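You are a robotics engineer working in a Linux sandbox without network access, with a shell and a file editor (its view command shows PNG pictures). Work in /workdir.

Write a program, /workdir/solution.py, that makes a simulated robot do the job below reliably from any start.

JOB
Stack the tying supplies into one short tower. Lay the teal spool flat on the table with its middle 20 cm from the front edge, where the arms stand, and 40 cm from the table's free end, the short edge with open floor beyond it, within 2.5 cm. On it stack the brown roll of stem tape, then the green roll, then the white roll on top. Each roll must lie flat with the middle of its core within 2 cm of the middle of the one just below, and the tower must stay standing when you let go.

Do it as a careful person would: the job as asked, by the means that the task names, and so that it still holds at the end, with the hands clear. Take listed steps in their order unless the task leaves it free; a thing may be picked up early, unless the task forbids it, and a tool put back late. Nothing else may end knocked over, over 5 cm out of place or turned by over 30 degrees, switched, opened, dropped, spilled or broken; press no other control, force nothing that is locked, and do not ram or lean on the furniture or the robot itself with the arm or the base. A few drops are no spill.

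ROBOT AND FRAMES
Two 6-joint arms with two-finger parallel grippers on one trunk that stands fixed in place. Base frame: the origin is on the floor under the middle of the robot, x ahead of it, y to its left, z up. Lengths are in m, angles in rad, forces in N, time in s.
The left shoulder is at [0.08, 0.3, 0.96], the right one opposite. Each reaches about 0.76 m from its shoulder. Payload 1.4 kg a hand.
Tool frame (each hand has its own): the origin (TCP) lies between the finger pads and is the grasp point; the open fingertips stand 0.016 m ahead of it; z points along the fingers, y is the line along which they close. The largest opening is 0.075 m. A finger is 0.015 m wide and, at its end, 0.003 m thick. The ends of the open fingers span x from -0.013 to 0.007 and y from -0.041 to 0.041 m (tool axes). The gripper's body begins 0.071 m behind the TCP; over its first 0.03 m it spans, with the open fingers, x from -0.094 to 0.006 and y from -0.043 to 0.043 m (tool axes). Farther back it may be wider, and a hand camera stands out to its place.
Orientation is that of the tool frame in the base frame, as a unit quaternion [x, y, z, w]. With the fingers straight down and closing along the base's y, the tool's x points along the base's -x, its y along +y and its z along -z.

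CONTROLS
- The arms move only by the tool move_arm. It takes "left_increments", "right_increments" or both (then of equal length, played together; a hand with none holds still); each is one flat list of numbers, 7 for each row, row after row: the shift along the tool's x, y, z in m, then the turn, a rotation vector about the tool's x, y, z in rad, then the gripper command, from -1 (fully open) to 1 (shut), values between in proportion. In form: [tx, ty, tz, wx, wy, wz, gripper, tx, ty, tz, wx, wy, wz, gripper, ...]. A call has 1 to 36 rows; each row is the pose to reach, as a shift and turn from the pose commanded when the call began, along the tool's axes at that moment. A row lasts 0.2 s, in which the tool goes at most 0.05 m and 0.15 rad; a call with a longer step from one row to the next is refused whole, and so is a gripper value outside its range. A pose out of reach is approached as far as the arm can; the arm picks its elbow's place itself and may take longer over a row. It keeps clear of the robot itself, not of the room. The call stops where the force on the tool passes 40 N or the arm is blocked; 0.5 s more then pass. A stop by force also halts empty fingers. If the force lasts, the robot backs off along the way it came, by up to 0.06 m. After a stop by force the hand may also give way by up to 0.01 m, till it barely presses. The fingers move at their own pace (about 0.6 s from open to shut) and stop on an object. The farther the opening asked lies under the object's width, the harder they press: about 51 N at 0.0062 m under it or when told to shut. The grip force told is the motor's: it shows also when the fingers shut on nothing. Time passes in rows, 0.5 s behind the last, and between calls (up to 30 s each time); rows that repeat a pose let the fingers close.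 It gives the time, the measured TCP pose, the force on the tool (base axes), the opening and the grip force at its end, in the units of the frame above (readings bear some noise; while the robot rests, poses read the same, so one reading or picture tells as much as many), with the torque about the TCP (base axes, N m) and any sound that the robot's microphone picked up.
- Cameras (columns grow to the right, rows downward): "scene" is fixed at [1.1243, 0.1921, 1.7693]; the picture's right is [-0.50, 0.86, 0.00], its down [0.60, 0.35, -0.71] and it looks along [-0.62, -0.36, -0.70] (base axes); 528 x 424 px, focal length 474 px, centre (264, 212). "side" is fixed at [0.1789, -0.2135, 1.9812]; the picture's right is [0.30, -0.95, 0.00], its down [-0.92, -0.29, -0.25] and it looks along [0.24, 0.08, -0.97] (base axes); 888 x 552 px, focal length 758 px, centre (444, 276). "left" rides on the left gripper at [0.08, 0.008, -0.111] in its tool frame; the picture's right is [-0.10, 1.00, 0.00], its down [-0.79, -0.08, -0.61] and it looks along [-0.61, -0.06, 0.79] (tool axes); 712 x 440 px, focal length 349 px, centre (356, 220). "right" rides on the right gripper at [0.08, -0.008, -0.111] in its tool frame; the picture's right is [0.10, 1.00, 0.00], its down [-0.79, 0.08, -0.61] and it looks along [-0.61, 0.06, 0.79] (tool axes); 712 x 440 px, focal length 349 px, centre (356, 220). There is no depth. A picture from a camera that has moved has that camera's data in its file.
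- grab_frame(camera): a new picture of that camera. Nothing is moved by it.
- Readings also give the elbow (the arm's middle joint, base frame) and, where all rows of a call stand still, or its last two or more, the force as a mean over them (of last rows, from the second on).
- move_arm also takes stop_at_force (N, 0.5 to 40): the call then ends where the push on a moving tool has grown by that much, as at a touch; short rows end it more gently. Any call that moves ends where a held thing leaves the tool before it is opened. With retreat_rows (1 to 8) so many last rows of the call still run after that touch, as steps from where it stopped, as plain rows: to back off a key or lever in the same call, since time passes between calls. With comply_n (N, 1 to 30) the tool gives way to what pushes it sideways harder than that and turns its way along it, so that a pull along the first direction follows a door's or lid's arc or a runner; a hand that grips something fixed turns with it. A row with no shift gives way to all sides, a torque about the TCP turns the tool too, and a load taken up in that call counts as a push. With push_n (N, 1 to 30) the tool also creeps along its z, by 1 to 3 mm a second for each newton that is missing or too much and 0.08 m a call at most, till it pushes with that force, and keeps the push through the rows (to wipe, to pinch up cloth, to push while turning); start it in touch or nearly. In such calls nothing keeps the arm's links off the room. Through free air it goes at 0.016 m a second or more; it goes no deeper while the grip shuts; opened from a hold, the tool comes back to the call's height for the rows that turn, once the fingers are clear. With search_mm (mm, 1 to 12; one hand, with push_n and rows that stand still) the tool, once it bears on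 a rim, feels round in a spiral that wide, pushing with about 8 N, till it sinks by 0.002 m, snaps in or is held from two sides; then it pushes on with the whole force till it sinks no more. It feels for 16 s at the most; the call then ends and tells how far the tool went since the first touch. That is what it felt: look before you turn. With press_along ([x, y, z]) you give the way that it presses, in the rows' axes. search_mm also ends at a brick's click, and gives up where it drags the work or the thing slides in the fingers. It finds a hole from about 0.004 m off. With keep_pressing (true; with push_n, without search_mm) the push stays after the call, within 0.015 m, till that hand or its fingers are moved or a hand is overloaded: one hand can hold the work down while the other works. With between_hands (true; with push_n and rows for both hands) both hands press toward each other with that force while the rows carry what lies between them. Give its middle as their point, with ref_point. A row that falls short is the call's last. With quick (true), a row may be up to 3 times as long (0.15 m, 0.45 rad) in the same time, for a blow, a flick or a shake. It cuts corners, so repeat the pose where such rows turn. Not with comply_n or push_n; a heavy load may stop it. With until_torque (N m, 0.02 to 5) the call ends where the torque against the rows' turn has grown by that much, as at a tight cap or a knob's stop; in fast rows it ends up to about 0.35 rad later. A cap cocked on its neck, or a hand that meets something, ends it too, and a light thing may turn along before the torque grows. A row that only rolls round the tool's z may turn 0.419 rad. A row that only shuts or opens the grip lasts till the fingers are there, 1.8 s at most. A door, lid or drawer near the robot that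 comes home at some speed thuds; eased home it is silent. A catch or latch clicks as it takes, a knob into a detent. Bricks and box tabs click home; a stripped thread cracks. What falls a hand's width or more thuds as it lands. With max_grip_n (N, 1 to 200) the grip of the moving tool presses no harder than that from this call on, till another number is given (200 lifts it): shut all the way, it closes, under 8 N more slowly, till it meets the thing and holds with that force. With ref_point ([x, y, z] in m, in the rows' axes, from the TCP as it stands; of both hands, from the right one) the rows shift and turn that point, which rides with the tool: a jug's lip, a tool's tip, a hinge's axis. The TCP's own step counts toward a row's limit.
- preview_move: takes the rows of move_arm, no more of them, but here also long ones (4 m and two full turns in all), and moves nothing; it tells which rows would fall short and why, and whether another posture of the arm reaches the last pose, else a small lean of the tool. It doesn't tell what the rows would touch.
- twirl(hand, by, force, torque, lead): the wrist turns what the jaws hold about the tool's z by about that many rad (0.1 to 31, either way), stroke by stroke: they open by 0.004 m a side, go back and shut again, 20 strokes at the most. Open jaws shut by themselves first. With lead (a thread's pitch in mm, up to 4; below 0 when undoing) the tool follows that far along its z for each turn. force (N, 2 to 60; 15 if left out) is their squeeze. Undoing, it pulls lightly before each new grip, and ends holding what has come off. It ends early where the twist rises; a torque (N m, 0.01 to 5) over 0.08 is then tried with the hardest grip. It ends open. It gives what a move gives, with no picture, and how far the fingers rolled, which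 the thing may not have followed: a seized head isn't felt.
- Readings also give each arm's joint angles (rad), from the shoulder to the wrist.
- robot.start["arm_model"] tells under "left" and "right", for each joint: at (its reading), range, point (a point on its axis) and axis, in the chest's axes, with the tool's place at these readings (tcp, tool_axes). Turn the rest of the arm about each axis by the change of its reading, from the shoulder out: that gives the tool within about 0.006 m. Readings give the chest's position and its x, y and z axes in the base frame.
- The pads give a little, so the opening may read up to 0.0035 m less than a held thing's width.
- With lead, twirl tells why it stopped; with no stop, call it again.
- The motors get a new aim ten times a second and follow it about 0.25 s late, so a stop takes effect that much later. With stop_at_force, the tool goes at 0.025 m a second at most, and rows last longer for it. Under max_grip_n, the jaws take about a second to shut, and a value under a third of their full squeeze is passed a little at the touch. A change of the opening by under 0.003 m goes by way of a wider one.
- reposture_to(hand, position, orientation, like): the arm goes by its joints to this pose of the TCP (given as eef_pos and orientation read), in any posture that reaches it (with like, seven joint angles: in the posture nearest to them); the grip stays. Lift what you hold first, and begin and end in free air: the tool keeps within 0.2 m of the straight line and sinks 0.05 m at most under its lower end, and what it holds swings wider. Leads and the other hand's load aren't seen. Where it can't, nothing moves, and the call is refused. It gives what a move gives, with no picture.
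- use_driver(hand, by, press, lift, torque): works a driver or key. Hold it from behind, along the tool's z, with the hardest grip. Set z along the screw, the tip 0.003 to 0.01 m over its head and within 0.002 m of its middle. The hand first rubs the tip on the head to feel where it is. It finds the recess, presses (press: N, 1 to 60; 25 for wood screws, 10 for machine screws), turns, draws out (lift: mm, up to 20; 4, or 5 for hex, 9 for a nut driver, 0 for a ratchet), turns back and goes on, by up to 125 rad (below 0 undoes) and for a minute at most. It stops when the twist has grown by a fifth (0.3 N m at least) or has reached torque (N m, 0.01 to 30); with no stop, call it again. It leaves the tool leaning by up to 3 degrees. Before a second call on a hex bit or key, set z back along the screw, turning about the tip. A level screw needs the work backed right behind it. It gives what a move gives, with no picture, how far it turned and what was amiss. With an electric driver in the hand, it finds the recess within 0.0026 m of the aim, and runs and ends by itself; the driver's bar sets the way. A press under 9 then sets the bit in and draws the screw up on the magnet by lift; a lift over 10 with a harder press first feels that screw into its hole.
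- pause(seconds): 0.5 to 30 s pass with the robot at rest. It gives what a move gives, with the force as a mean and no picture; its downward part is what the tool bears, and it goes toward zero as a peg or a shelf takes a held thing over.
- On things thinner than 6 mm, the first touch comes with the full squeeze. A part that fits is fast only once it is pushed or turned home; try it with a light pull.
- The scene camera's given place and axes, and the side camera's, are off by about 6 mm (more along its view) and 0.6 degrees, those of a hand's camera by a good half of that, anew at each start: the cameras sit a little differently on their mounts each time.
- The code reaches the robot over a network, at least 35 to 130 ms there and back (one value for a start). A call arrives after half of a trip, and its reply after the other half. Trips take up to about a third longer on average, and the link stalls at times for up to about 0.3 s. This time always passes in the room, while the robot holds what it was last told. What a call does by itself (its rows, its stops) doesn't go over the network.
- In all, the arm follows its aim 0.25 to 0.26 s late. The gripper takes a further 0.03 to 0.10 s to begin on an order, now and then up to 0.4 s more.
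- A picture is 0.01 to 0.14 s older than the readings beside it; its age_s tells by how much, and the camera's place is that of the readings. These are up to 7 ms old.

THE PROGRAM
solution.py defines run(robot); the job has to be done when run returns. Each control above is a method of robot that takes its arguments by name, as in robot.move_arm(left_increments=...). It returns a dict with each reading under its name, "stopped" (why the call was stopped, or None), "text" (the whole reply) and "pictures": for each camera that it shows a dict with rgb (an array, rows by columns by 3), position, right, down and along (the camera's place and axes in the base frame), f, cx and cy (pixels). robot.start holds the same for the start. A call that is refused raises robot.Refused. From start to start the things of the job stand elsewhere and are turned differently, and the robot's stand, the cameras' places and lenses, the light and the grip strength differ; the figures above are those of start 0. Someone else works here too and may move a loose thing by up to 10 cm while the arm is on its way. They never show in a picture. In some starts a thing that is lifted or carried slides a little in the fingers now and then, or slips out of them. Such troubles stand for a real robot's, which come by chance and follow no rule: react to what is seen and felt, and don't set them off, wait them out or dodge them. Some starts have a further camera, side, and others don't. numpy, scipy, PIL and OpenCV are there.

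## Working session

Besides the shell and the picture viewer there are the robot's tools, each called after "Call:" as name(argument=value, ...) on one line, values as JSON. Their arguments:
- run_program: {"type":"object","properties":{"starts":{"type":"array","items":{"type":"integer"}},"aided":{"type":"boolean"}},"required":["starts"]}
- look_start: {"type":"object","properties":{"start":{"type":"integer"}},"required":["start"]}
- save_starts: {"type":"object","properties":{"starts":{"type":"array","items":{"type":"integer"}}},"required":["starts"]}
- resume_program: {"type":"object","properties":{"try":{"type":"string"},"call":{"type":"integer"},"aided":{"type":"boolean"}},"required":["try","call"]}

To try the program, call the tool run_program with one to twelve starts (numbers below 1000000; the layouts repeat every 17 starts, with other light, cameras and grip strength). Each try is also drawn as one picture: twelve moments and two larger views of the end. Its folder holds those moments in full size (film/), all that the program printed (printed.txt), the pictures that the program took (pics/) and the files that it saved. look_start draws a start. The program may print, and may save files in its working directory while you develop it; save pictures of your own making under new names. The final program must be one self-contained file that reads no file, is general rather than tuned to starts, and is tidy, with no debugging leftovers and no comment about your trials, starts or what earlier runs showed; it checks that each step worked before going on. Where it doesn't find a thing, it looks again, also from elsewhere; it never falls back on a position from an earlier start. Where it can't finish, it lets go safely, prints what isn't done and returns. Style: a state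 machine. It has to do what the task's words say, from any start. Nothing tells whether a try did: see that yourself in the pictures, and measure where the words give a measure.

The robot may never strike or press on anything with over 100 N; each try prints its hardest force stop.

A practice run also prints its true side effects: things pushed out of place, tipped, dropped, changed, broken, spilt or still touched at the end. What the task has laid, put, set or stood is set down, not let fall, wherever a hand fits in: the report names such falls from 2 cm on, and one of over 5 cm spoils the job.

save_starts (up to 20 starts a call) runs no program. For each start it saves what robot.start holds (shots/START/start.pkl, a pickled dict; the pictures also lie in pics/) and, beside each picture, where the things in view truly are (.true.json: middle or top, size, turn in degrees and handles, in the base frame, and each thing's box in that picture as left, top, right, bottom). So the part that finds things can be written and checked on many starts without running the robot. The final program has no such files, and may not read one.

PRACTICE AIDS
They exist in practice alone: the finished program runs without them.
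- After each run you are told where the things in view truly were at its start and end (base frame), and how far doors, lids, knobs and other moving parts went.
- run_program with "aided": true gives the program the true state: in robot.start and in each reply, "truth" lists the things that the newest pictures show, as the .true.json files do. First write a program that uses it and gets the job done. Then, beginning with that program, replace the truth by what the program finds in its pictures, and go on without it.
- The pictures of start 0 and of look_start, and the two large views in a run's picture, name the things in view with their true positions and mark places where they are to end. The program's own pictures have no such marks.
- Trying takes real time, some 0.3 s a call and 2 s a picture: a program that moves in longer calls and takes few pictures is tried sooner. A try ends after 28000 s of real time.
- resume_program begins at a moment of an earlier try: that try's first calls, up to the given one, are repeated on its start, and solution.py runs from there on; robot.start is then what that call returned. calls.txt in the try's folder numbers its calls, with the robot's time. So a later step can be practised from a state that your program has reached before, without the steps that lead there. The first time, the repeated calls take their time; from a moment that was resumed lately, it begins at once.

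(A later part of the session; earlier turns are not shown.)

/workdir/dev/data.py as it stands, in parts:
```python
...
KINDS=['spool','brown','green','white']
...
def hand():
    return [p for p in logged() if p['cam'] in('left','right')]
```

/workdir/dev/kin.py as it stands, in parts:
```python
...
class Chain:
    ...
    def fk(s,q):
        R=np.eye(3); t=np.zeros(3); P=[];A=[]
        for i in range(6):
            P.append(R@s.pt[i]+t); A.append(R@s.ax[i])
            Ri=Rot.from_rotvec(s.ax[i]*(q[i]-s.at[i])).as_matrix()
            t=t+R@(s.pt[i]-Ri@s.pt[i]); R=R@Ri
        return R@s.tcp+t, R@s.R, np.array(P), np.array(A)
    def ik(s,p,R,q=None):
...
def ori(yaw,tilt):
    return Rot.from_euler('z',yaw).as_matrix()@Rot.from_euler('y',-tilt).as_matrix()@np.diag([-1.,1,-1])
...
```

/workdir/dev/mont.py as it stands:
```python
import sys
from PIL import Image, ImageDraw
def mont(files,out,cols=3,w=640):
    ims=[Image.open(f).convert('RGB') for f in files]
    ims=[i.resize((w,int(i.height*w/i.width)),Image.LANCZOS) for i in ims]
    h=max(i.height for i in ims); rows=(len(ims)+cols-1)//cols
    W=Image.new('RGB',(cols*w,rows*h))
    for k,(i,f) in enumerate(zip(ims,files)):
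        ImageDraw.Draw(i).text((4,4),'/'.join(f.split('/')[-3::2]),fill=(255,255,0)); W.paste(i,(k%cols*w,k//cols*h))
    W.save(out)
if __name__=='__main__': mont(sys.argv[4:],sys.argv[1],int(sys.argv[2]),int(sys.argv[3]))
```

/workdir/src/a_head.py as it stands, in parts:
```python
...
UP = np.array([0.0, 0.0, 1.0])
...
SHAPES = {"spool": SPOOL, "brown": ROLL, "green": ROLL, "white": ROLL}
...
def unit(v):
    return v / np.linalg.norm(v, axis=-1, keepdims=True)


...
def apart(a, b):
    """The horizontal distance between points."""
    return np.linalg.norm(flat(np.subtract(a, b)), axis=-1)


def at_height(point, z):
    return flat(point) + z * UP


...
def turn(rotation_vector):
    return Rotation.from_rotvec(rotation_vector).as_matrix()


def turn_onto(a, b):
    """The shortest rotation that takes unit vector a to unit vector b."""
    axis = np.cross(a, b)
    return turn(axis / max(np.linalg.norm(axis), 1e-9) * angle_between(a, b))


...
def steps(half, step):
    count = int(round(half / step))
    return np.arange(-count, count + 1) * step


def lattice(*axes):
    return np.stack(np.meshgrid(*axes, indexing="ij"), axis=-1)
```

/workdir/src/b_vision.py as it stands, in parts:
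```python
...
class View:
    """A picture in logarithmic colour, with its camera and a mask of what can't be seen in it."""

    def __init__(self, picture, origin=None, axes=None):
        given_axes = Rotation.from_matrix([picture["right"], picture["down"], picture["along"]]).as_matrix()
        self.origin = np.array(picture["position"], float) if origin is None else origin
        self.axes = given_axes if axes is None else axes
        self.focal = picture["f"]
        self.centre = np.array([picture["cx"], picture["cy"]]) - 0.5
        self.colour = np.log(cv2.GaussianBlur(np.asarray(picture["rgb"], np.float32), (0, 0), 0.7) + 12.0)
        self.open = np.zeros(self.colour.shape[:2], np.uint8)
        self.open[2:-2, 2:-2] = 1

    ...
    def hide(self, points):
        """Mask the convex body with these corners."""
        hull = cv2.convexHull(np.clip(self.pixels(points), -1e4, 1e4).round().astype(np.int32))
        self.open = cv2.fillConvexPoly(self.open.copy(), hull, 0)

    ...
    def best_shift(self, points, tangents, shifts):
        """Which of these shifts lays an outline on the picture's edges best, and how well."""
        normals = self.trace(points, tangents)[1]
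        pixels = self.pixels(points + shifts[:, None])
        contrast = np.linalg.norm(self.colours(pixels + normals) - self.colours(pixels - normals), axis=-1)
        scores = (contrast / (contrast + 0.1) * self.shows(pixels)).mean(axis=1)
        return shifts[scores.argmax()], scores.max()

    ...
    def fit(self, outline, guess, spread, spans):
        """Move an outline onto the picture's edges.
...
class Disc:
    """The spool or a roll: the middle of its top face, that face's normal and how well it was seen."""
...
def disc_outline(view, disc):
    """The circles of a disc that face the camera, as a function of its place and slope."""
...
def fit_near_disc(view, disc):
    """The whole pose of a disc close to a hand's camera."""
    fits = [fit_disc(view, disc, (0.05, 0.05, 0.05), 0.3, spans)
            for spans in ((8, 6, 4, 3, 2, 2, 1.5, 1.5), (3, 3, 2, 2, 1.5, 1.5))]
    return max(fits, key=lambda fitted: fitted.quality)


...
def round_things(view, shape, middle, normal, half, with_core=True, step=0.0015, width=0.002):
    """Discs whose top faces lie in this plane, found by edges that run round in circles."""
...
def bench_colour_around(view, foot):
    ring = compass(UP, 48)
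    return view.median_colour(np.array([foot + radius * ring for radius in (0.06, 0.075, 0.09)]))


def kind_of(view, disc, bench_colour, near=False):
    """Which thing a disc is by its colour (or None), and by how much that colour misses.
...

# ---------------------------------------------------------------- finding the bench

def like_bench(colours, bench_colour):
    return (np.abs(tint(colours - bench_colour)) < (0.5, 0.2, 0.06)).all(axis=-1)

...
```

```bash
cd /workdir && cut -c1-200 runs/002_start0/printed.txt | head -40; python3 dev/mont.py pics/m1.png 2 640 runs/003_start6/pics/009_left.png runs/003_start6/pics/023_right.png; python3 - <<'E'
import pickle,numpy as np
s=pickle.load(open('shots/0/start.pkl','rb'))
m=s['arm_model']['left']
for k,v in m.items(): print(k,np.round(np.array(v,float),4).tolist())
print(s.keys())
E
```

```text
<class 'list'> [{'name': 'trim spool', 'centre': [0.467, 0.115, 0.91], 'size': [0.104, 0.104, 0.019], 'yaw': -16.0, 'tilt': 0, 'foot_top_z': [0.9, 0.919]}, {'name': 'bouquet table', 'top': [0.63, -0.1
 t 1.5 cmd [0.2959 0.2989 0.9973] err mm [-1.4  0.3 -5.1] deg [ 0.   0.7 -0. ] F [-2.6, -0.3, -4.1] op 0.075 0.0 None
time_s: 1.5
left_eef_pos: [0.2945, 0.2992, 0.9922]
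left_orientation: [0.003, 1.0, -0.003, -0.005]
left_contact_force: [-2.6, -0.3, -4.1]
left_moment: [0.0, -0.06, 0.03]
left_opening: 0.075
left_gripper_force: 0.0
left_joint angles: [0.0, 0.033, 0.0, 1.745, 1.374, 1.564, -0.005]
left_elbow: [0.0911, 0.2994, 1.2229]
right_eef_pos: [0.3037, -0.2997, 0.8841]
right_orientation: [-0.004, 1.0, -0.003, -0.004]
right_contact_force: [0.2, 0.7, -0.5]
right_moment: [0.02, 0.04, 0.0]
right_opening: 0.0749
right_gripper_force: 0.1
right_joint angles: [0.005, 0.141, 0.0, 2.066, 0.942, 1.576, -0.003]
right_elbow: [0.1148, -0.3001, 1.2185]
left joints allow a turn about the tool's z of: [2.094, -2.094]
chest position: [0.0001, 0.0, 0.9602]
chest axes: [[1.0, 0.0, 0.0], [0.0, 1.0, 0.0], [0.0, 0.0, 1.0]]
['stopped', 'text', 'time_s', 'left_eef_pos', 'left_orientation', 'left_contact_force', 'left_moment', 'left_opening', 'left_gripper_force', 'left_joint angles', 'left_elbow', 'right_eef_pos', 'right_
 t 3.8 cmd [0.467 0.115 1.02 ] err mm [-3.8  1.7 -2.1] deg [-0.3  0.4  0.3] F [-6.2, 4.1, -3.9] op 0.075 0.0 None
taken
 t 4.8 cmd [0.467 0.115 0.975] err mm [ 0.3 -1.1  4.3] deg [-0.5 -0.3  0.2] F [3.7, -1.9, 2.3] op 0.075 0.0 None
 t 6.2 cmd [0.467 0.115 0.975] err mm [ 0.3 -0.9  4. ] deg [-0.5 -0.2  0.2] F [0.4, 0.4, 2.2] op 0.075 0.1 None
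u t 7.0 cmd [0.4697 0.1138 0.975 ] err mm [-2.3 -0.1  0.2] deg [-0.3  0.2  0.2] F [-3.0, 1.5, -0.7] op 0.075 0.0 None
u t 7.7 cmd [0.4725 0.1125 0.975 ] err mm [-2.  -0.4 -0.2] deg [-0.3  0.2  0.2] F [-3.4, 2.8, -2.9] op 0.075 0.0 None
u t 8.5 cmd [0.4752 0.1113 0.975 ] err mm [-0.9 -0.6  0.9] deg [-0.4 -0.   0.2] F [-7.6, 3.1, -3.2] op 0.075 0.2 None
u t 9.2 cmd [0.4725 0.1125 0.975 ] err mm [ 1.7 -1.8  1.1] deg [-0.4 -0.2  0.2] F [1.3, 0.1, -1.3] op 0.075 0.2 None
u t 10.0 cmd [0.4697 0.1138 0.975 ] err mm [ 2.  -1.9 -2.5] deg [-0.1  0.4  0.2] F [3.5, -2.3, 1.2] op 0.075 0.2 None
u t 10.7 cmd [0.467 0.115 0.975] err mm [ 1.3 -1.5 -3.5] deg [-0.1  0.6  0.2] F [7.5, -1.8, 2.1] op 0.075 0.0 None
u t 11.5 cmd [0.4643 0.1162 0.975 ] err mm [-0.4 -0.5 -4.7] deg [0.1 0.9 0.2] F [4.0, -1.4, 1.2] op 0.075 0.2 None
u t 12.2 cmd [0.4615 0.1175 0.975 ] err mm [-1.1 -0.3 -4.4] deg [0.  0.9 0.1] F [0.5, 0.2, -0.3] op 0.075 0.0 None
u t 13.0 cmd [0.4588 0.1187 0.975 ] err mm [ 0.3 -0.7 -2.6] deg [-0.1  0.7  0.2] F [3.9, -0.8, 1.1] op 0.075 0.0 None
u t 13.7 cmd [0.4615 0.1175 0.975 ] err mm [-2.2  0.3 -2.7] deg [-0.1  0.7  0.2] F [-1.3, 0.1, -2.0] op 0.075 0.0 None
u t 14.4 cmd [0.4643 0.1162 0.975 ] err mm [-4.1  0.8 -1.3] deg [-0.1  0.5  0.2] F [-5.2, 3.2, -0.9] op 0.075 0.1 None
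u t 15.2 cmd [0.467 0.115 0.975] err mm [-2.7  0.9  0.5] deg [-0.3  0.2  0.2] F [-5.1, 1.8, -2.7] op 0.075 0.0 None
v t 15.9 cmd [0.4682 0.1177 0.975 ] err mm [-3.6  0.1  0.5] deg [-0.2  0.   0. ] F [-1.5, -0.1, 1.2] op 0.075 0.1 None
at [0.0018, 0.1346, 0.0, 2.0576, 0.9475, 1.5647, -0.0037]
range [[-2.5831, 3.0194], [-1.5359, 2.0595], [0.0, 0.0], [0.0349, 3.0543], [-1.5359, 1.5359], [0.0349, 3.1067], [-2.0595, 2.0595]]
point [[0.06, 0.3, -0.0409], [0.08, 0.2999, 0.0], [0.08, 0.2999, 0.0], [0.1154, 0.2999, 0.2616], [0.3495, 0.2995, 0.1678], [0.3892, 0.2994, 0.0939], [0.3498, 0.2993, 0.0585]]
axis [[0.0, 0.0, -1.0], [0.0017, 1.0, 0.0], [0.0, 0.0, 0.0], [0.0017, 1.0, 0.0], [0.0017, 1.0, 0.0], [1.0, -0.0017, 0.0019], [-0.0019, 0.0061, 1.0]]
slides [0.0, 0.0, 0.0, 0.0, 0.0, 0.0, 0.0]
tcp [0.306, 0.2987, -0.0726]
tool_axes [[-1.0, 0.0054, -0.002], [0.0054, 1.0, -0.0061], [0.0019, -0.0061, -1.0]]
dict_keys(['stopped', 'text', 'time_s', 'left_eef_pos', 'left_orientation', 'left_contact_force', 'left_moment', 'left_opening', 'left_gripper_force', 'left_joint angles', 'left_elbow', 'right_eef_pos', 'right_orientation', 'right_contact_force', 'right_moment', 'right_opening', 'right_gripper_force', 'right_joint angles', 'right_elbow', 'chest position', 'chest axes', 'pictures', 'arm_model'])
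```

View /workdir/pics/m1.png

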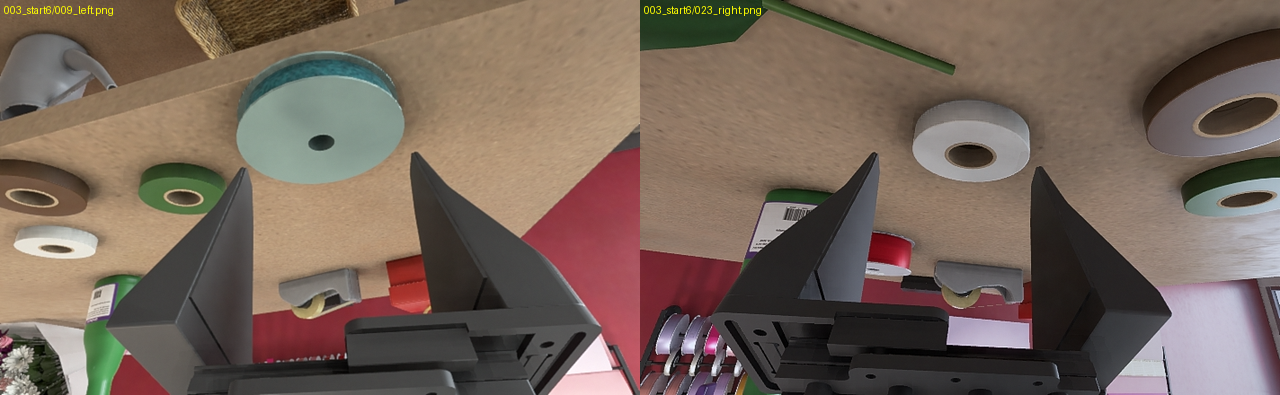

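```bash
cd /workdir && cat dev/t1.py; cat dev/t3.py; cat dev/t5.py; sed -n 40,80p runs/002_start0/printed.txt | cut -c1-150
```

```text
import sys,time; sys.path.insert(0,'/workdir/dev')
from data import *; from vis import *
from PIL import Image
H=hand(); tiles=[]; RES={}
for p in H:
    k=KINDS[int(p['tag'][-1])]; sh=SHAPES[k]; v=View(p)
    tr=np.array(p['T'][k]['centre']); tr[2]=0.9+sh.height
    t0=time.time(); best=[]
    side=unit(np.cross(UP,v.axes[2]))
    for pitch in (-6,-3,0,3,6):
      for sc in (0.9,1,1.1):
        Rm=Rotation.from_rotvec(side*np.radians(pitch)).as_matrix()
        mid=v.origin+sc*Rm@(tr-v.origin); n=Rm@UP
        P,S=rim_map(v,sh,mid,n,0.09,0.0015,0.002)
        S=S*(np.linalg.norm(P-mid,axis=2)<0.04)
        i=np.unravel_index(S.argmax(),S.shape); best.append((S[i],P[i],n))
    sc,c,n=max(best,key=lambda b:b[0]); t1=time.time()
    d={}; c2,n2,q=fit(v,sh,c,n,0.05,0.3,dbg=d)
    Rl=Rotation.align_vectors([UP],[n2])[0]
    e=p['tcp']+Rl.apply(c2-p['tcp'])-tr
    rv=np.degrees(Rl.as_rotvec()); fw=np.cross(side,UP)
    sg=np.sign(((d['uv']-v.pixel(c2))*d['nr']).sum(1))
    for kk in range(2+len(sh.cores)):
        m=(d['O'][:,3]==kk)&(np.abs(d['res'])<2); RES.setdefault((k,kk),[]).append(np.median((d['res']*sg)[m]))
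    print(f"{p['id']:20s} {sc:.2f} q {q:.2f} pitch {rv@side:5.1f} roll {rv@fw:5.1f} err {1e3*e@fw:5.1f} {1e3*e@side:5.1f} {1e3*e[2]:5.1f}")
    im=p['rgb'].copy(); draw(im,v,sh,c2,n2); u=v.pixel(c2).astype(int)
    tiles.append(Image.fromarray(im).crop((u[0]-120,u[1]-95,u[0]+120,u[1]+55)))
print(t1-t0,time.time()-t1)
print({k:round(float(np.median(v)),2) for k,v in RES.items()})
W=Image.new('RGB',(8*240,10*150))
for k,t in enumerate(tiles): W.paste(t,(k%8*240,k//8*150))
W.save('/tmp/a.png')
import sys,time; sys.path.insert(0,'/workdir/dev')
from data import *; from vis import *
def colours(v,sh,top,n):
    a,b=frame_of(n); t=np.arange(48)*2*np.pi/48; ring=np.cos(t)[:,None]*a+np.sin(t)[:,None]*b
    def med(P):
        u=v.pixel(P); ok=v.inside(u); return np.median(v.sample(u)[ok],0) if ok.any() else np.full(3,np.nan)
    face=med(top+ring*(sh.radius-0.008)); eye=unit(v.origin-top)
    near=ring[np.argsort(-ring@eye)[:16]]
    wall=med(top+near*sh.radius-n*sh.height/2)
    bench=med(np.vstack([top-n*sh.height+ring*(sh.radius+r) for r in (0.02,0.035,0.05)]))
    f=lambda c:np.array([c.mean(),c[0]-c[2],c[1]-(c[0]+c[2])/2])
    return np.r_[f(face-bench),f(wall-bench)]
St={}; Z={}
for p in list(fixed())+hand():
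    v=View(p); hd=p['cam'] in('left','right')
    for k in KINDS:
        if k not in p['T']: continue
        sh=SHAPES[k]; tr=np.array(p['T'][k]['centre']); tr[2]=0.9+sh.height
        u=v.pixel(tr)
        if not v.inside(u) or (hd and (np.linalg.norm(tr-v.origin)>0.3 or u[1]>170)): continue
        best=[]; side=unit(np.cross(UP,v.axes[2]))
        for pitch in ((-4,0,4) if hd else (0,)):
          for sc in ((0.92,1,1.08) if hd else (1,)):
            Rm=Rotation.from_rotvec(side*np.radians(pitch)).as_matrix(); mid=v.origin+sc*Rm@(tr-v.origin); n=Rm@UP
            P,S=rim_map(v,sh,mid,n,0.1,0.0015,0.002); S=S*(np.linalg.norm(P-mid,axis=2)<0.04)
            i=np.unravel_index(S.argmax(),S.shape); best.append((S[i],P[i],n))
        sc,c,n=max(best,key=lambda b:b[0])
        c2,n2,q=fit(v,sh,c,n,0.05,0.3) if hd else fit(v,sh,c,n,[0.05,0.05,1e-4],1e-4,spans=(1.5,1.5,1))
        if hd and q<0.7: continue
        if not hd and k=='spool': Z.setdefault(p['cam'],[]).append(fit(v,sh,c2,n,0.2,1e-4,spans=(1.5,1.5,1,1))[0][2]-tr[2])
        St.setdefault(('hand' if hd else p['cam'],k),[]).append(np.r_[sc,q,np.linalg.norm(c2-tr),colours(v,sh,c2,n2)])
np.set_printoptions(precision=2,suppress=True,linewidth=170)
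print('score q err | face L,RB,G | wall L,RB,G')
for k,a in sorted(St.items()):
    a=np.array(a); print(k,len(a),' '.join(f'[{lo:.2f} {m:.2f} {hi:.2f}]' for lo,m,hi in zip(*np.nanpercentile(a,[0,50,100],axis=0))))
for k,z in Z.items(): print(k,np.percentile(z,[0,10,50,90,100])*1e3)
print([p['id'] for p in fixed() if p['cam']=='side'].__len__(), [p['id'] for p in fixed() if p['cam']=='scene'].__len__())
import sys,time; sys.path.insert(0,'/workdir/dev')
from data import *
from PIL import Image
exec(open('/workdir/src/a_head.py').read()+open('/workdir/src/b_vision.py').read())
ids=sys.argv[1:]; W=Image.new('RGB',(4*450,2*600))
for p in fixed():
    if p['id'] not in ids: continue
    k=ids.index(p['id']); v=View(p); foot=at_height(p['T']['spool']['centre'],0.9); col=bench_colour_around(v,foot)
    P=lattice(np.arange(0.8,0.2,-0.002),np.arange(0.55,-0.35,-0.002),[0.9])[:,:,0]
    C=v.colours(v.pixels(P)); im=np.clip(np.exp(C)-12,0,255).astype(np.uint8); m=like_bench(C,col)
    W.paste(Image.fromarray(im),(k%4*450,k//4*600)); W.paste(Image.fromarray((im*m[...,None]).astype(np.uint8)),(k%4*450,k//4*600+300))
W.save('/tmp/a.png')
v t 15.9 cmd [0.4682 0.1177 0.975 ] err mm [-3.6  0.1  0.5] deg [-0.2  0.   0. ] F [-1.5, -0.1, 1.2] op 0.075 0.1 None
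v t 16.7 cmd [0.4695 0.1205 0.975 ] err mm [-3.2  0.2  0.3] deg [ 0.  -0.   0.2] F [-3.0, 0.3, -0.3] op 0.075 0.1 None
v t 17.4 cmd [0.4707 0.1232 0.975 ] err mm [-2.   0.5  1.4] deg [ 0.1 -0.1  0.3] F [-4.2, 0.4, -1.9] op 0.075 0.1 None
v t 18.2 cmd [0.4695 0.1205 0.975 ] err mm [-1.6  1.5  1.4] deg [ 0.2 -0.2  0.2] F [-0.4, 0.2, 0.2] op 0.075 0.1 None
v t 18.9 cmd [0.4682 0.1177 0.975 ] err mm [-0.8  3.   1.4] deg [ 0.2 -0.2  0.1] F [-2.4, 2.2, -1.3] op 0.075 0.0 None
v t 19.7 cmd [0.467 0.115 0.975] err mm [-1.1  2.5  1.3] deg [-0.  -0.1 -0.1] F [-1.8, 0.7, -0.8] op 0.075 0.0 None
v t 20.4 cmd [0.4658 0.1123 0.975 ] err mm [-0.8  2.9  1.5] deg [-0.1 -0.3 -0.1] F [-2.0, 1.2, -0.7] op 0.075 0.1 None
v t 21.2 cmd [0.4645 0.1095 0.975 ] err mm [-1.   2.2  1.5] deg [-0.1 -0.1 -0.2] F [-2.0, 1.7, -0.3] op 0.075 0.1 None
v t 21.9 cmd [0.4633 0.1068 0.975 ] err mm [-1.4  1.7  1. ] deg [-0.1  0.  -0.2] F [-4.7, 2.6, -2.0] op 0.075 0.1 None
v t 22.7 cmd [0.4645 0.1095 0.975 ] err mm [-2.   0.3  1.2] deg [-0.2 -0.1 -0. ] F [-2.0, 1.2, -1.1] op 0.075 0.0 None
v t 23.4 cmd [0.4658 0.1123 0.975 ] err mm [-2.6 -1.2  0.9] deg [-0.1 -0.1  0.1] F [-0.6, 0.4, -0.2] op 0.075 0.1 None
v t 24.2 cmd [0.467 0.115 0.975] err mm [-1.7  0.4  1.2] deg [ 0.1 -0.1  0.3] F [-2.8, 0.2, -1.2] op 0.075 0.1 None
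z t 24.9 cmd [0.467 0.115 0.978] err mm [-1.7  0.1  0. ] deg [-0.  -0.2  0.2] F [-3.4, 1.2, -2.3] op 0.075 0.1 None
z t 25.7 cmd [0.467 0.115 0.981] err mm [-1.4  0.3 -0.2] deg [-0.  -0.2  0.2] F [-3.0, 1.1, -1.8] op 0.075 0.1 None
z t 26.4 cmd [0.467 0.115 0.984] err mm [-1.2  0.  -0.4] deg [-0.  -0.2  0.2] F [-3.2, 0.2, -1.5] op 0.075 0.1 None
z t 27.2 cmd [0.467 0.115 0.981] err mm [-1.1  0.1  2.5] deg [-0.  -0.2  0.2] F [-1.7, -0.6, -0.5] op 0.075 0.2 None
z t 27.9 cmd [0.467 0.115 0.978] err mm [-0.2 -0.1  5.3] deg [-0.1 -0.3  0.4] F [0.0, -1.5, 2.5] op 0.075 0.1 None
z t 28.7 cmd [0.467 0.115 0.975] err mm [-1.2  0.2  3.9] deg [-0.1 -0.3  0.2] F [2.5, -1.5, 3.1] op 0.075 0.1 None
z t 29.4 cmd [0.467 0.115 0.972] err mm [-0.8  0.1  4.8] deg [-0.1 -0.4  0.4] F [-1.1, -0.4, 1.8] op 0.075 0.0 None
z t 30.2 cmd [0.467 0.115 0.969] err mm [-1.   0.   4.9] deg [-0.1 -0.4  0.4] F [-0.5, -0.9, 2.3] op 0.075 0.0 None
z t 30.9 cmd [0.467 0.115 0.966] err mm [-1.   0.   5.3] deg [-0.1 -0.4  0.4] F [0.4, 0.5, 1.9] op 0.075 0.0 None
z t 31.6 cmd [0.467 0.115 0.969] err mm [-1.1  0.4  2.2] deg [-0.1 -0.4  0.4] F [-4.1, 1.1, -1.2] op 0.075 0.1 None
z t 32.4 cmd [0.467 0.115 0.972] err mm [-1.3  0.4  0.6] deg [ 0.1 -0.3  0.3] F [-3.1, 2.1, -1.7] op 0.075 0.0 None
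z t 33.1 cmd [0.467 0.115 0.975] err mm [-1.5  0.4 -0.1] deg [ 0.1 -0.3  0.3] F [-4.1, 0.8, -1.8] op 0.075 0.0 None
 t 33.9 cmd [0.467 0.115 0.95 ] err mm [0.7 1.1 6.1] deg [-0.  -0.6  0.4] F [-0.7, -0.5, 2.4] op 0.075 0.0 None
 t 35.0 cmd [0.467 0.115 0.98 ] err mm [ 0.5  1.6 -0.6] deg [ 0.2 -0.   0.4] F [-3.0, -0.5, -2.5] op 0.075 0.1 None
 t 37.6 cmd [ 0.417 -0.154  0.98 ] err mm [3.9 1.9 4.1] deg [-0.3 -0.1  0.5] F [-8.6, 9.0, -4.2] op 0.075 0.1 None
 t 38.5 cmd [ 0.417 -0.154  0.945] err mm [4.6 0.1 0.5] deg [0.1 0.2 0.5] F [5.1, -5.7, 2.7] op 0.075 0.0 None
 t 39.6 cmd [ 0.417 -0.154  0.98 ] err mm [4.  0.8 3.1] deg [-0.4 -0.3  0.5] F [-1.5, 3.0, -0.3] op 0.075 0.1 None
 t 41.1 cmd [ 0.408 -0.019  0.98 ] err mm [-2.2 -3.4 -1.6] deg [ 0.4  0.5 -0.2] F [6.1, -6.7, 2.0] op 0.075 0.0 None
 t 42.1 cmd [ 0.408 -0.019  0.945] err mm [-1.8 -2.3  5.2] deg [-0.2 -0.4 -0.1] F [1.3, -1.3, 1.2] op 0.075 0.0 None
 t 43.1 cmd [ 0.408 -0.019  0.98 ] err mm [ -1.1   0.7 -10.1] deg [0.6 0.7 0.2] F [-0.2, 0.0, -2.1] op 0.075 0.0 None
 t 44.6 cmd [ 0.513 -0.162  0.98 ] err mm [-27.1  40.2  -3.7] deg [0.7 0.6 1.2] F [1.8, -1.8, 0.5] op 0.075 0.1 None
 t 45.7 cmd [ 0.513 -0.162  0.945] err mm [-26.   37.3   3.4] deg [-0.6 -0.7  1.2] F [-7.2, 8.1, -2.3] op 0.075 0.0 None
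 t 47.5 cmd [ 0.513 -0.162  0.98 ] err mm [-28.3  40.8  -1.8] deg [0.5 0.4 1.2] F [2.9, -4.0, 1.0] op 0.0 39.0 None
```

```bash
cd /workdir && python3 - <<'E'
import sys; sys.path.insert(0,'dev')
from kin import *
s=pickle.load(open('shots/0/start.pkl','rb'))
c=Chain(s['arm_model']['left'],np.array(s['chest position']))
print(c.R.T@(c.pt[3]-c.tcp), c.R.T@(c.pt[4]-c.tcp))
p0,R0,P,A=c.fk(np.r_[c.at[:4],np.pi/2,0]); W=R0.T@(P[3]-p0); print(W)
for z in (0.917,0.96,1.0):
  for tilt in (0,25,35,45,50):
    out=[]
    for yaw in (0,20,40,60):
        R=ori(np.radians(yaw),np.radians(tilt)); q=None; ok=[]
        for r in np.arange(0.3,0.8,0.002):
            q,e=c.ik(np.array([0.06+r,0.3,z]),R,q)
            if e<5e-4: ok.append(r)
        w=np.array([0.06+max(ok),0.3,z])+R@W; d=w-[0.06,0.3,0.9602]
        out.append(f'{max(ok):.3f} {np.hypot(np.hypot(*d[:2])-0.02,d[2]):.3f}')
    print(z,tilt,out)
E
grep -n "reach\|short" -r runs/002_start0/printed.txt runs/002_start0/calls.txt | head; sed -n 1,8p runs/002_start0/calls.txt | cut -c1-200
```

```text
[-0.04396769 -0.00043002 -0.24031585] [-8.35222588e-02  1.34988271e-04 -1.66339995e-01]
[-4.39659658e-02  2.20231165e-05 -2.40317028e-01]
0.917 0 ['0.442 0.506', '0.444 0.506', '0.452 0.506', '0.462 0.505']
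0.917 25 ['0.560 0.516', '0.556 0.516', '0.544 0.516', '0.526 0.516']
0.917 35 ['0.606 0.516', '0.598 0.516', '0.578 0.516', '0.548 0.517']
0.917 45 ['0.650 0.516', '0.640 0.516', '0.614 0.520', '0.568 0.518']
0.917 50 ['0.670 0.515', '0.660 0.517', '0.630 0.521', '0.580 0.520']
0.96 0 ['0.406 0.492', '0.410 0.494', '0.416 0.493', '0.428 0.494']
0.96 25 ['0.540 0.516', '0.536 0.516', '0.524 0.516', '0.504 0.514']
0.96 35 ['0.588 0.516', '0.580 0.516', '0.560 0.516', '0.528 0.515']
0.96 45 ['0.634 0.516', '0.624 0.516', '0.596 0.518', '0.550 0.516']
0.96 50 ['0.656 0.516', '0.646 0.518', '0.616 0.522', '0.562 0.518']
1.0 0 ['0.354 0.470', '0.356 0.470', '0.364 0.471', '0.374 0.470']
1.0 25 ['0.518 0.516', '0.512 0.515', '0.500 0.515', '0.472 0.506']
1.0 35 ['0.566 0.516', '0.558 0.515', '0.538 0.516', '0.504 0.513']
1.0 45 ['0.614 0.515', '0.606 0.517', '0.576 0.517', '0.530 0.516']
1.0 50 ['0.638 0.515', '0.628 0.517', '0.596 0.520', '0.542 0.516']
1 1.5 s move_arm
2 3.8 s move_arm
3 3.9 s grab_frame
4 4.8 s move_arm
5 4.9 s grab_frame
6 6.2 s move_arm
7 7.0 s move_arm
8 7.7 s move_arm
```

```bash
cd /workdir && cat > src/c_arm.py <<'E'


# ---------------------------------------------------------------- the arms

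OPEN, SHUT = -1.0, 1.0
TIP = np.array([0.0066, 0.0, 0.016])            # tool frame: the fingers' lowest edge when they lean forward
WRIST = np.array([-0.044, 0.0, -0.2403])        # tool frame: the first joint of the wrist
HAND_CAMERA = np.array([0.08, 0.0, -0.111])
LONGEST_STRETCH = 0.508                         # from the shoulder to the wrist
ROW_TURN = 0.12


class Trouble(Exception):
    """A step didn't work as it should."""


def hand_axes(yaw, lean):
    """The tool's axes when the hand faces yaw and its fingers lean forward from straight down."""
    return turn(yaw * UP) @ turn((0.0, -lean, 0.0)) @ np.diag([-1.0, 1.0, -1.0])


def finger_edges(opening):
    """Points and tangents along the fingertips' edges, in the tool frame."""
    edges = [((-0.0053, 0.0, 0.016), (-0.028, 0.0, -0.014), 14), ((0.0066, 0.0, 0.016), (-0.0053, 0.0, 0.016), 5),
             ((0.0066, 0.0026, 0.016), (0.0066, 0.0057, -0.001), 14),
             ((0.0066, 0.0003, 0.016), (0.0066, 0.0023, 0.016), 3)]
    points = np.vstack([np.linspace(start, end, 2 * count + 1)[1::2] for start, end, count in edges])
    tangents = np.vstack([np.tile(np.subtract(end, start), (count, 1)) for start, end, count in edges])
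    points[:, 1] += opening / 2
    return np.vstack([points, points * (1, -1, 1)]), unit(np.vstack([tangents, tangents * (1, -1, 1)]))


def gripper_bodies(opening):
    """The corners of convex bodies that cover the fingers and the gripper, in the tool frame."""
    sections = [lattice((back, 0.0076), (opening / 2 - 0.001, opening / 2 + thickness), (z,)).reshape(-1, 3)
                for back, thickness, z in ((-0.0065, 0.004, 0.017), (-0.021, 0.008, -0.002), (-0.062, 0.042, -0.062))]
    finger = [np.vstack(sections[:2]), np.vstack(sections[1:])]
    palm = lattice((-0.094, 0.008), (-0.08, 0.08), (-0.1, -0.058)).reshape(-1, 3)
    return finger + [part * (1, -1, 1) for part in finger] + [palm]


class Arm:
    """One arm. Its poses are those of the fingertips, corrected by what its camera has shown."""

    def __init__(self, robot, side):
        self.robot, self.side, self.reading = robot, side, robot.start
        joints = np.array(robot.start["arm_model"][side]["point"]) + robot.start["chest position"]
        self.pivot, self.shoulder_offset = at_height(joints[0], joints[1][2]), apart(joints[0], joints[1])
        self.outward = np.sign(self.pivot[1])
        self.grip = OPEN
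        self.level, self.bias = np.eye(3), np.zeros(3)
        self.camera_error = None

    def read(self, name):
        return np.array(self.reading[f"{self.side}_{name}"], float)

    @property
    def read_axes(self):
        return Rotation.from_quat(self.read("orientation")).as_matrix()

    @property
    def axes(self):
        return self.level @ self.read_axes

    @property
    def centre(self):
        return self.read("eef_pos") + self.bias

    @property
    def tip(self):
        return self.centre + self.axes @ TIP

    @property
    def opening(self):
        return float(self.read("opening"))

    def bearing(self, point):
        way = point - self.pivot
        return np.arctan2(way[1], way[0])

    def spare_reach(self, tip, axes):
        """How much farther the arm could stretch in this pose."""
        wrist = tip - self.bias + self.level.T @ axes @ (WRIST - TIP) - self.pivot
        return LONGEST_STRETCH - np.hypot(apart(wrist, 0) - self.shoulder_offset, wrist[2])

    def follow(self, poses, pace=0.03, rest=0, **options):
        """Go through (tip, axes) poses in straight lines, pace metres a row. Returns why it stopped, or None."""
        path, (last_tip, last_axes) = [], (self.tip, self.axes)
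        for tip, axes in poses:
            swing = Rotation.from_matrix(axes @ last_axes.T).as_rotvec()
            count = int(max(np.linalg.norm(tip - last_tip) / pace, np.linalg.norm(swing) / ROW_TURN)) + 1
            path += [(last_tip + (tip - last_tip) * share, turn(swing * share) @ last_axes)
                     for share in np.arange(1, count + 1) / count]
            last_tip, last_axes = tip, axes
        path += path[-1:] * rest
        for first in range(0, len(path), 36):
            rows = [(*(self.read_axes.T @ (tip - axes @ TIP - self.centre)),
                     *Rotation.from_matrix(self.axes.T @ axes).as_rotvec(), self.grip)
                    for tip, axes in path[first:first + 36]]
            self.reading = self.robot.move_arm(**{f"{self.side}_increments": np.ravel(rows).tolist()}, **options)
            if self.reading["stopped"]:
                return self.reading["stopped"]
        return None

    def go(self, *poses, **options):
        stopped = self.follow(poses, **options)
        if stopped:
            raise Trouble(f"the {self.side} arm was stopped: {stopped}")

    def settle(self, tip, axes, tolerance=0.0015, pace=0.015):
        """Go to a pose and take up what the joints' friction leaves of the way."""
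        for _ in range(4):
            self.go((tip, axes), pace=pace)
            if np.linalg.norm(tip - self.tip) < tolerance:
                break

    def set_grip(self, grip, **options):
        self.grip = grip
        return self.follow([(self.tip, self.axes)], rest=2, **options)

    def look(self):
        """A view from the hand's camera with the gripper masked."""
        picture = self.robot.grab_frame(camera=self.side)["pictures"][self.side]
        view = View(picture)
        mount = self.read_axes.T @ (view.origin - self.read("eef_pos"))
        view.origin, view.axes = self.centre + self.axes @ mount, view.axes @ self.level.T
        if self.camera_error is None and self.grip == OPEN:
            self.find_fingertips(view)
        if self.camera_error is not None:
            view.origin = view.origin - self.axes @ self.camera_error
        for body in gripper_bodies(self.opening):
            view.hide(self.centre + body @ self.axes.T)
        return view

    def find_fingertips(self, view):
        """Learn how the camera sits on its mount from where it shows the fingertips."""
        points, tangents = finger_edges(self.opening)
        points, tangents = self.centre + points @ self.axes.T, tangents @ self.axes.T
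        shifts = lattice(steps(0.008, 0.0005), steps(0.008, 0.0005), steps(0.008, 0.002)).reshape(-1, 3) @ view.axes
        rough = view.best_shift(points, tangents, shifts)[0]
        shift, quality = view.fit(lambda values: (points + values, tangents), rough, (0.02,) * 3, (2, 1.5, 1.5))
        if quality > 0.6:
            self.camera_error = self.axes.T @ shift

    def correct(self, disc, top):
        """Take on the correction under which a disc just seen lies flat with its top at this point."""
        levelling = turn_onto(disc.normal, UP)
        self.bias = self.bias + top - self.centre - levelling @ (disc.top - self.centre)
        self.level = levelling @ self.level
E
python3 - <<'E'
p='/workdir/src/b_vision.py'
s=open(p).read()
s=s.replace('''    def __init__(self, picture, origin=None, axes=None):
        given_axes = Rotation.from_matrix([picture["right"], picture["down"], picture["along"]]).as_matrix()
        self.origin = np.array(picture["position"], float) if origin is None else origin
        self.axes = given_axes if axes is None else axes
''','''    def __init__(self, picture):
        self.origin = np.array(picture["position"], float)
        self.axes = Rotation.from_matrix([picture["right"], picture["down"], picture["along"]]).as_matrix()
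''')
s=s.replace('''

# ---------------------------------------------------------------- finding the bench
''','''

def follow_disc(view, disc, leeway=0.009):
    """A disc close to a hand's camera that has shifted a little in the picture, or None."""
    outline, values = disc_outline(view, disc)
    shifts = lattice(steps(leeway, 0.00075), steps(leeway, 0.00075), steps(leeway, 0.003)).reshape(-1, 3) @ view.axes
    shift = view.best_shift(*outline(values), shifts)[0]
    fitted = fit_near_disc(view, Disc(disc.shape, disc.top + shift, disc.normal))
    return fitted if fitted.quality > 0.55 else None


def find_near_disc(view, kind, expected, half, bench_height):
    """A thing near the expected point, in a hand's view whose height and slope are uncertain, or None."""
    sideways, roughs = unit(np.cross(UP, view.axes[2])), []
    for pitch in np.radians((-4, 0, 4)):
        slope = turn(pitch * sideways)
        for scale in (0.9, 1.0, 1.1):
            middle = view.origin + scale * slope @ (expected - view.origin)
            roughs += round_things(view, SHAPES[kind], middle, slope @ UP, half)
    for rough in sorted(roughs, key=lambda disc: -disc.quality)[:12]:
        disc = fit_near_disc(view, rough)
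        around = bench_colour_around(view, disc.top - (expected[2] - bench_height) * disc.normal)
        if disc.quality > 0.55 and kind_of(view, disc, around, near=True)[0] == kind:
            return disc
    return None


# ---------------------------------------------------------------- finding the bench
''')
open(p,'w').write(s)
E
cat > dev/t8.py <<'E'
import sys,time,os; sys.path.insert(0,'/workdir/dev')
from data import *
from PIL import Image
exec(open('/workdir/src/a_head.py').read()+open('/workdir/src/b_vision.py').read()+open('/workdir/src/c_arm.py').read())
st=pickle.load(open('/workdir/shots/0/start.pkl','rb'))
class Rb:
    start=st
    def grab_frame(s,camera): return {'pictures':{camera:s.p}}
rb=Rb(); out=[]
for n,p in enumerate(hand()):
    a=Arm(rb,p['cam']); rb.p=p
    a.reading={p['cam']+'_eef_pos':p['tcp'],p['cam']+'_orientation':Rotation.from_matrix(p['R']).as_quat(),p['cam']+'_opening':p['opening']}
    t0=time.time(); v=a.look(); t1=time.time()
    k=KINDS[int(p['tag'][-1])]; tr=at_height(p['T'][k]['centre'],0.9+SHAPES[k].height)
    d=find_near_disc(v,k,tr,0.04,0.9); t2=time.time()
    if d is None: print(p['id'],'NONE'); continue
    around=bench_colour_around(v,d.bottom); miss=kind_of(v,d,around,True)[1]
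    d2=follow_disc(v,Disc(d.shape,d.top+[0.004,-0.005,0.003],d.normal)); t3=time.time()
    a.correct(d,tr)
    if n%8==0 or d.quality<0.8 or miss>2.5 or a.camera_error is None or d2 is None or np.linalg.norm(d2.top-d.top)>0.001: print(p['id'],k,'cam',None if a.camera_error is None else (a.camera_error*1e3).round(1),'q %.2f miss %.1f'%(d.quality,miss),'bias',(a.bias*1e3).round(1),np.degrees(Rotation.from_matrix(a.level).as_rotvec()).round(1),d2 and ((d2.top-d.top)*1e3).round(1),'%.2f %.2f %.2f'%(t1-t0,t2-t1,t3-t2))
    if n in(0,5): out.append((p['rgb']*(0.4+0.6*v.open[...,None])).astype(np.uint8))
Image.fromarray(np.hstack([o[:400,:700] for o in out])).save('/tmp/a.png')
E
python3 dev/t8.py
```

```text
10_2lefthover0 spool cam [ 1.1 -0.1  0.1] q 0.84 miss 1.1 bias [  0.9   3.5 -10. ] [3.8 2.7 0. ] [ 0. -0. -0.] 0.23 0.16 0.19
10_3lefthover2 green cam [ 0.8 -0.3 -0.2] q 0.78 miss 1.7 bias [  1.5  10.2 -10.7] [4.2 1.6 0. ] [ 0.1 -0.1 -0.1] 0.15 0.16 0.26
10_4leftlow2 green cam [ 0.9 -0.1  0.1] q 0.74 miss 1.8 bias [  2.1  11.8 -10.7] [4.3 1.7 0. ] [ 0.1 -0.1 -0.1] 0.16 0.14 0.21
10_5lefthover1 brown cam [ 1.4 -0.2  0.9] q 0.79 miss 1.6 bias [  3.6  12.1 -13.6] [4.7 1.  0. ] [ 0.1 -0.1 -0.1] 0.17 0.18 0.22
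10_6righthover3 white cam [-4.7 -0.5 -1.6] q 0.76 miss 0.2 bias [-0.1 -1.3  0.5] [-1.3 -0.1  0. ] [-0. -0.  0.] 0.18 0.18 0.23
10_10rightlow2 green cam [-3.6 -0.3 -1.8] q 0.87 miss 0.8 bias [-1.4  0.2 -0.7] [-0.6 -0.8  0. ] [ 0.  0. -0.] 0.17 0.18 0.22
11_7righthover3 white cam [ 0.9  1.6 -2.5] q 0.79 miss 0.7 bias [ 1.4 -5.2 -6.3] [-4.3  2.2  0. ] [ 0.  0. -0.] 0.19 0.14 0.25
11_9righthover1 brown cam [ 0.9  1.7 -2.8] q 0.88 miss 0.8 bias [ 1.7 -7.1 -4.9] [-5.1  0.9  0. ] [ 0. -0.  0.] 0.17 0.21 0.23
11_10rightlow1 brown cam [ 1.1  1.4 -3. ] q 0.81 miss 0.8 bias [ 1.2 -8.4 -4.1] [-3.6  1.1  0. ] [-0.6 -0.4  1. ] 0.17 0.18 0.22
14_7leftlow1 brown cam [ 4.6  3.9 -1.1] q 0.95 miss 0.9 bias [-3.9 -8.   2.8] [-0.6 -3.   0. ] [-0. -0. -0.] 0.15 0.16 0.23
14_11righthover2 green cam [ 0.3 -0.1 -3.8] q 0.85 miss 0.9 bias [-0.3 -7.9 -1.2] [0.8 2.2 0. ] [-1.  -0.8  1.4] 0.17 0.17 0.22
15_4lefthover2 green cam [-0.9  2.3 -4.1] q 0.90 miss 1.6 bias [-1.3  5.  -3.8] [1.5 0.1 0. ] [ 0.  -0.1 -0. ] 0.17 0.16 0.21
3_2lefthover0 spool cam [ 3.7 -1.8 -5.4] q 0.94 miss 0.9 bias [-0.2  1.1 -0. ] [1.7 0.4 0. ] [0. 0. 0.] 0.14 0.16 0.18
3_10rightlow1 brown cam [ 2.7  0.6 -6. ] q 0.94 miss 0.8 bias [-2. -3. -3.] [0.4 1.  0. ] [-0. -0.  0.] 0.12 0.15 0.17
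5_7leftlow1 brown cam [-1.8 -0.5 -1. ] q 0.96 miss 1.3 bias [ 6.5  9.5 -6.2] [ 4.8 -0.6  0. ] [ 0. -0. -0.] 0.13 0.13 0.19
6_4leftlow2 green cam [-0.4  4.4 -3.9] q 0.88 miss 0.8 bias [-2.7 -0.9  3. ] [ 2.  -1.5  0. ] [-0.  0. -0.] 0.16 0.18 0.18
7_4lefthover2 green cam [-6.  -0.9  4.5] q 0.92 miss 1.0 bias [-0.8  4.  -2.5] [1.4 1.4 0. ] [-0.  0.  0.] 0.17 0.18 0.23
```

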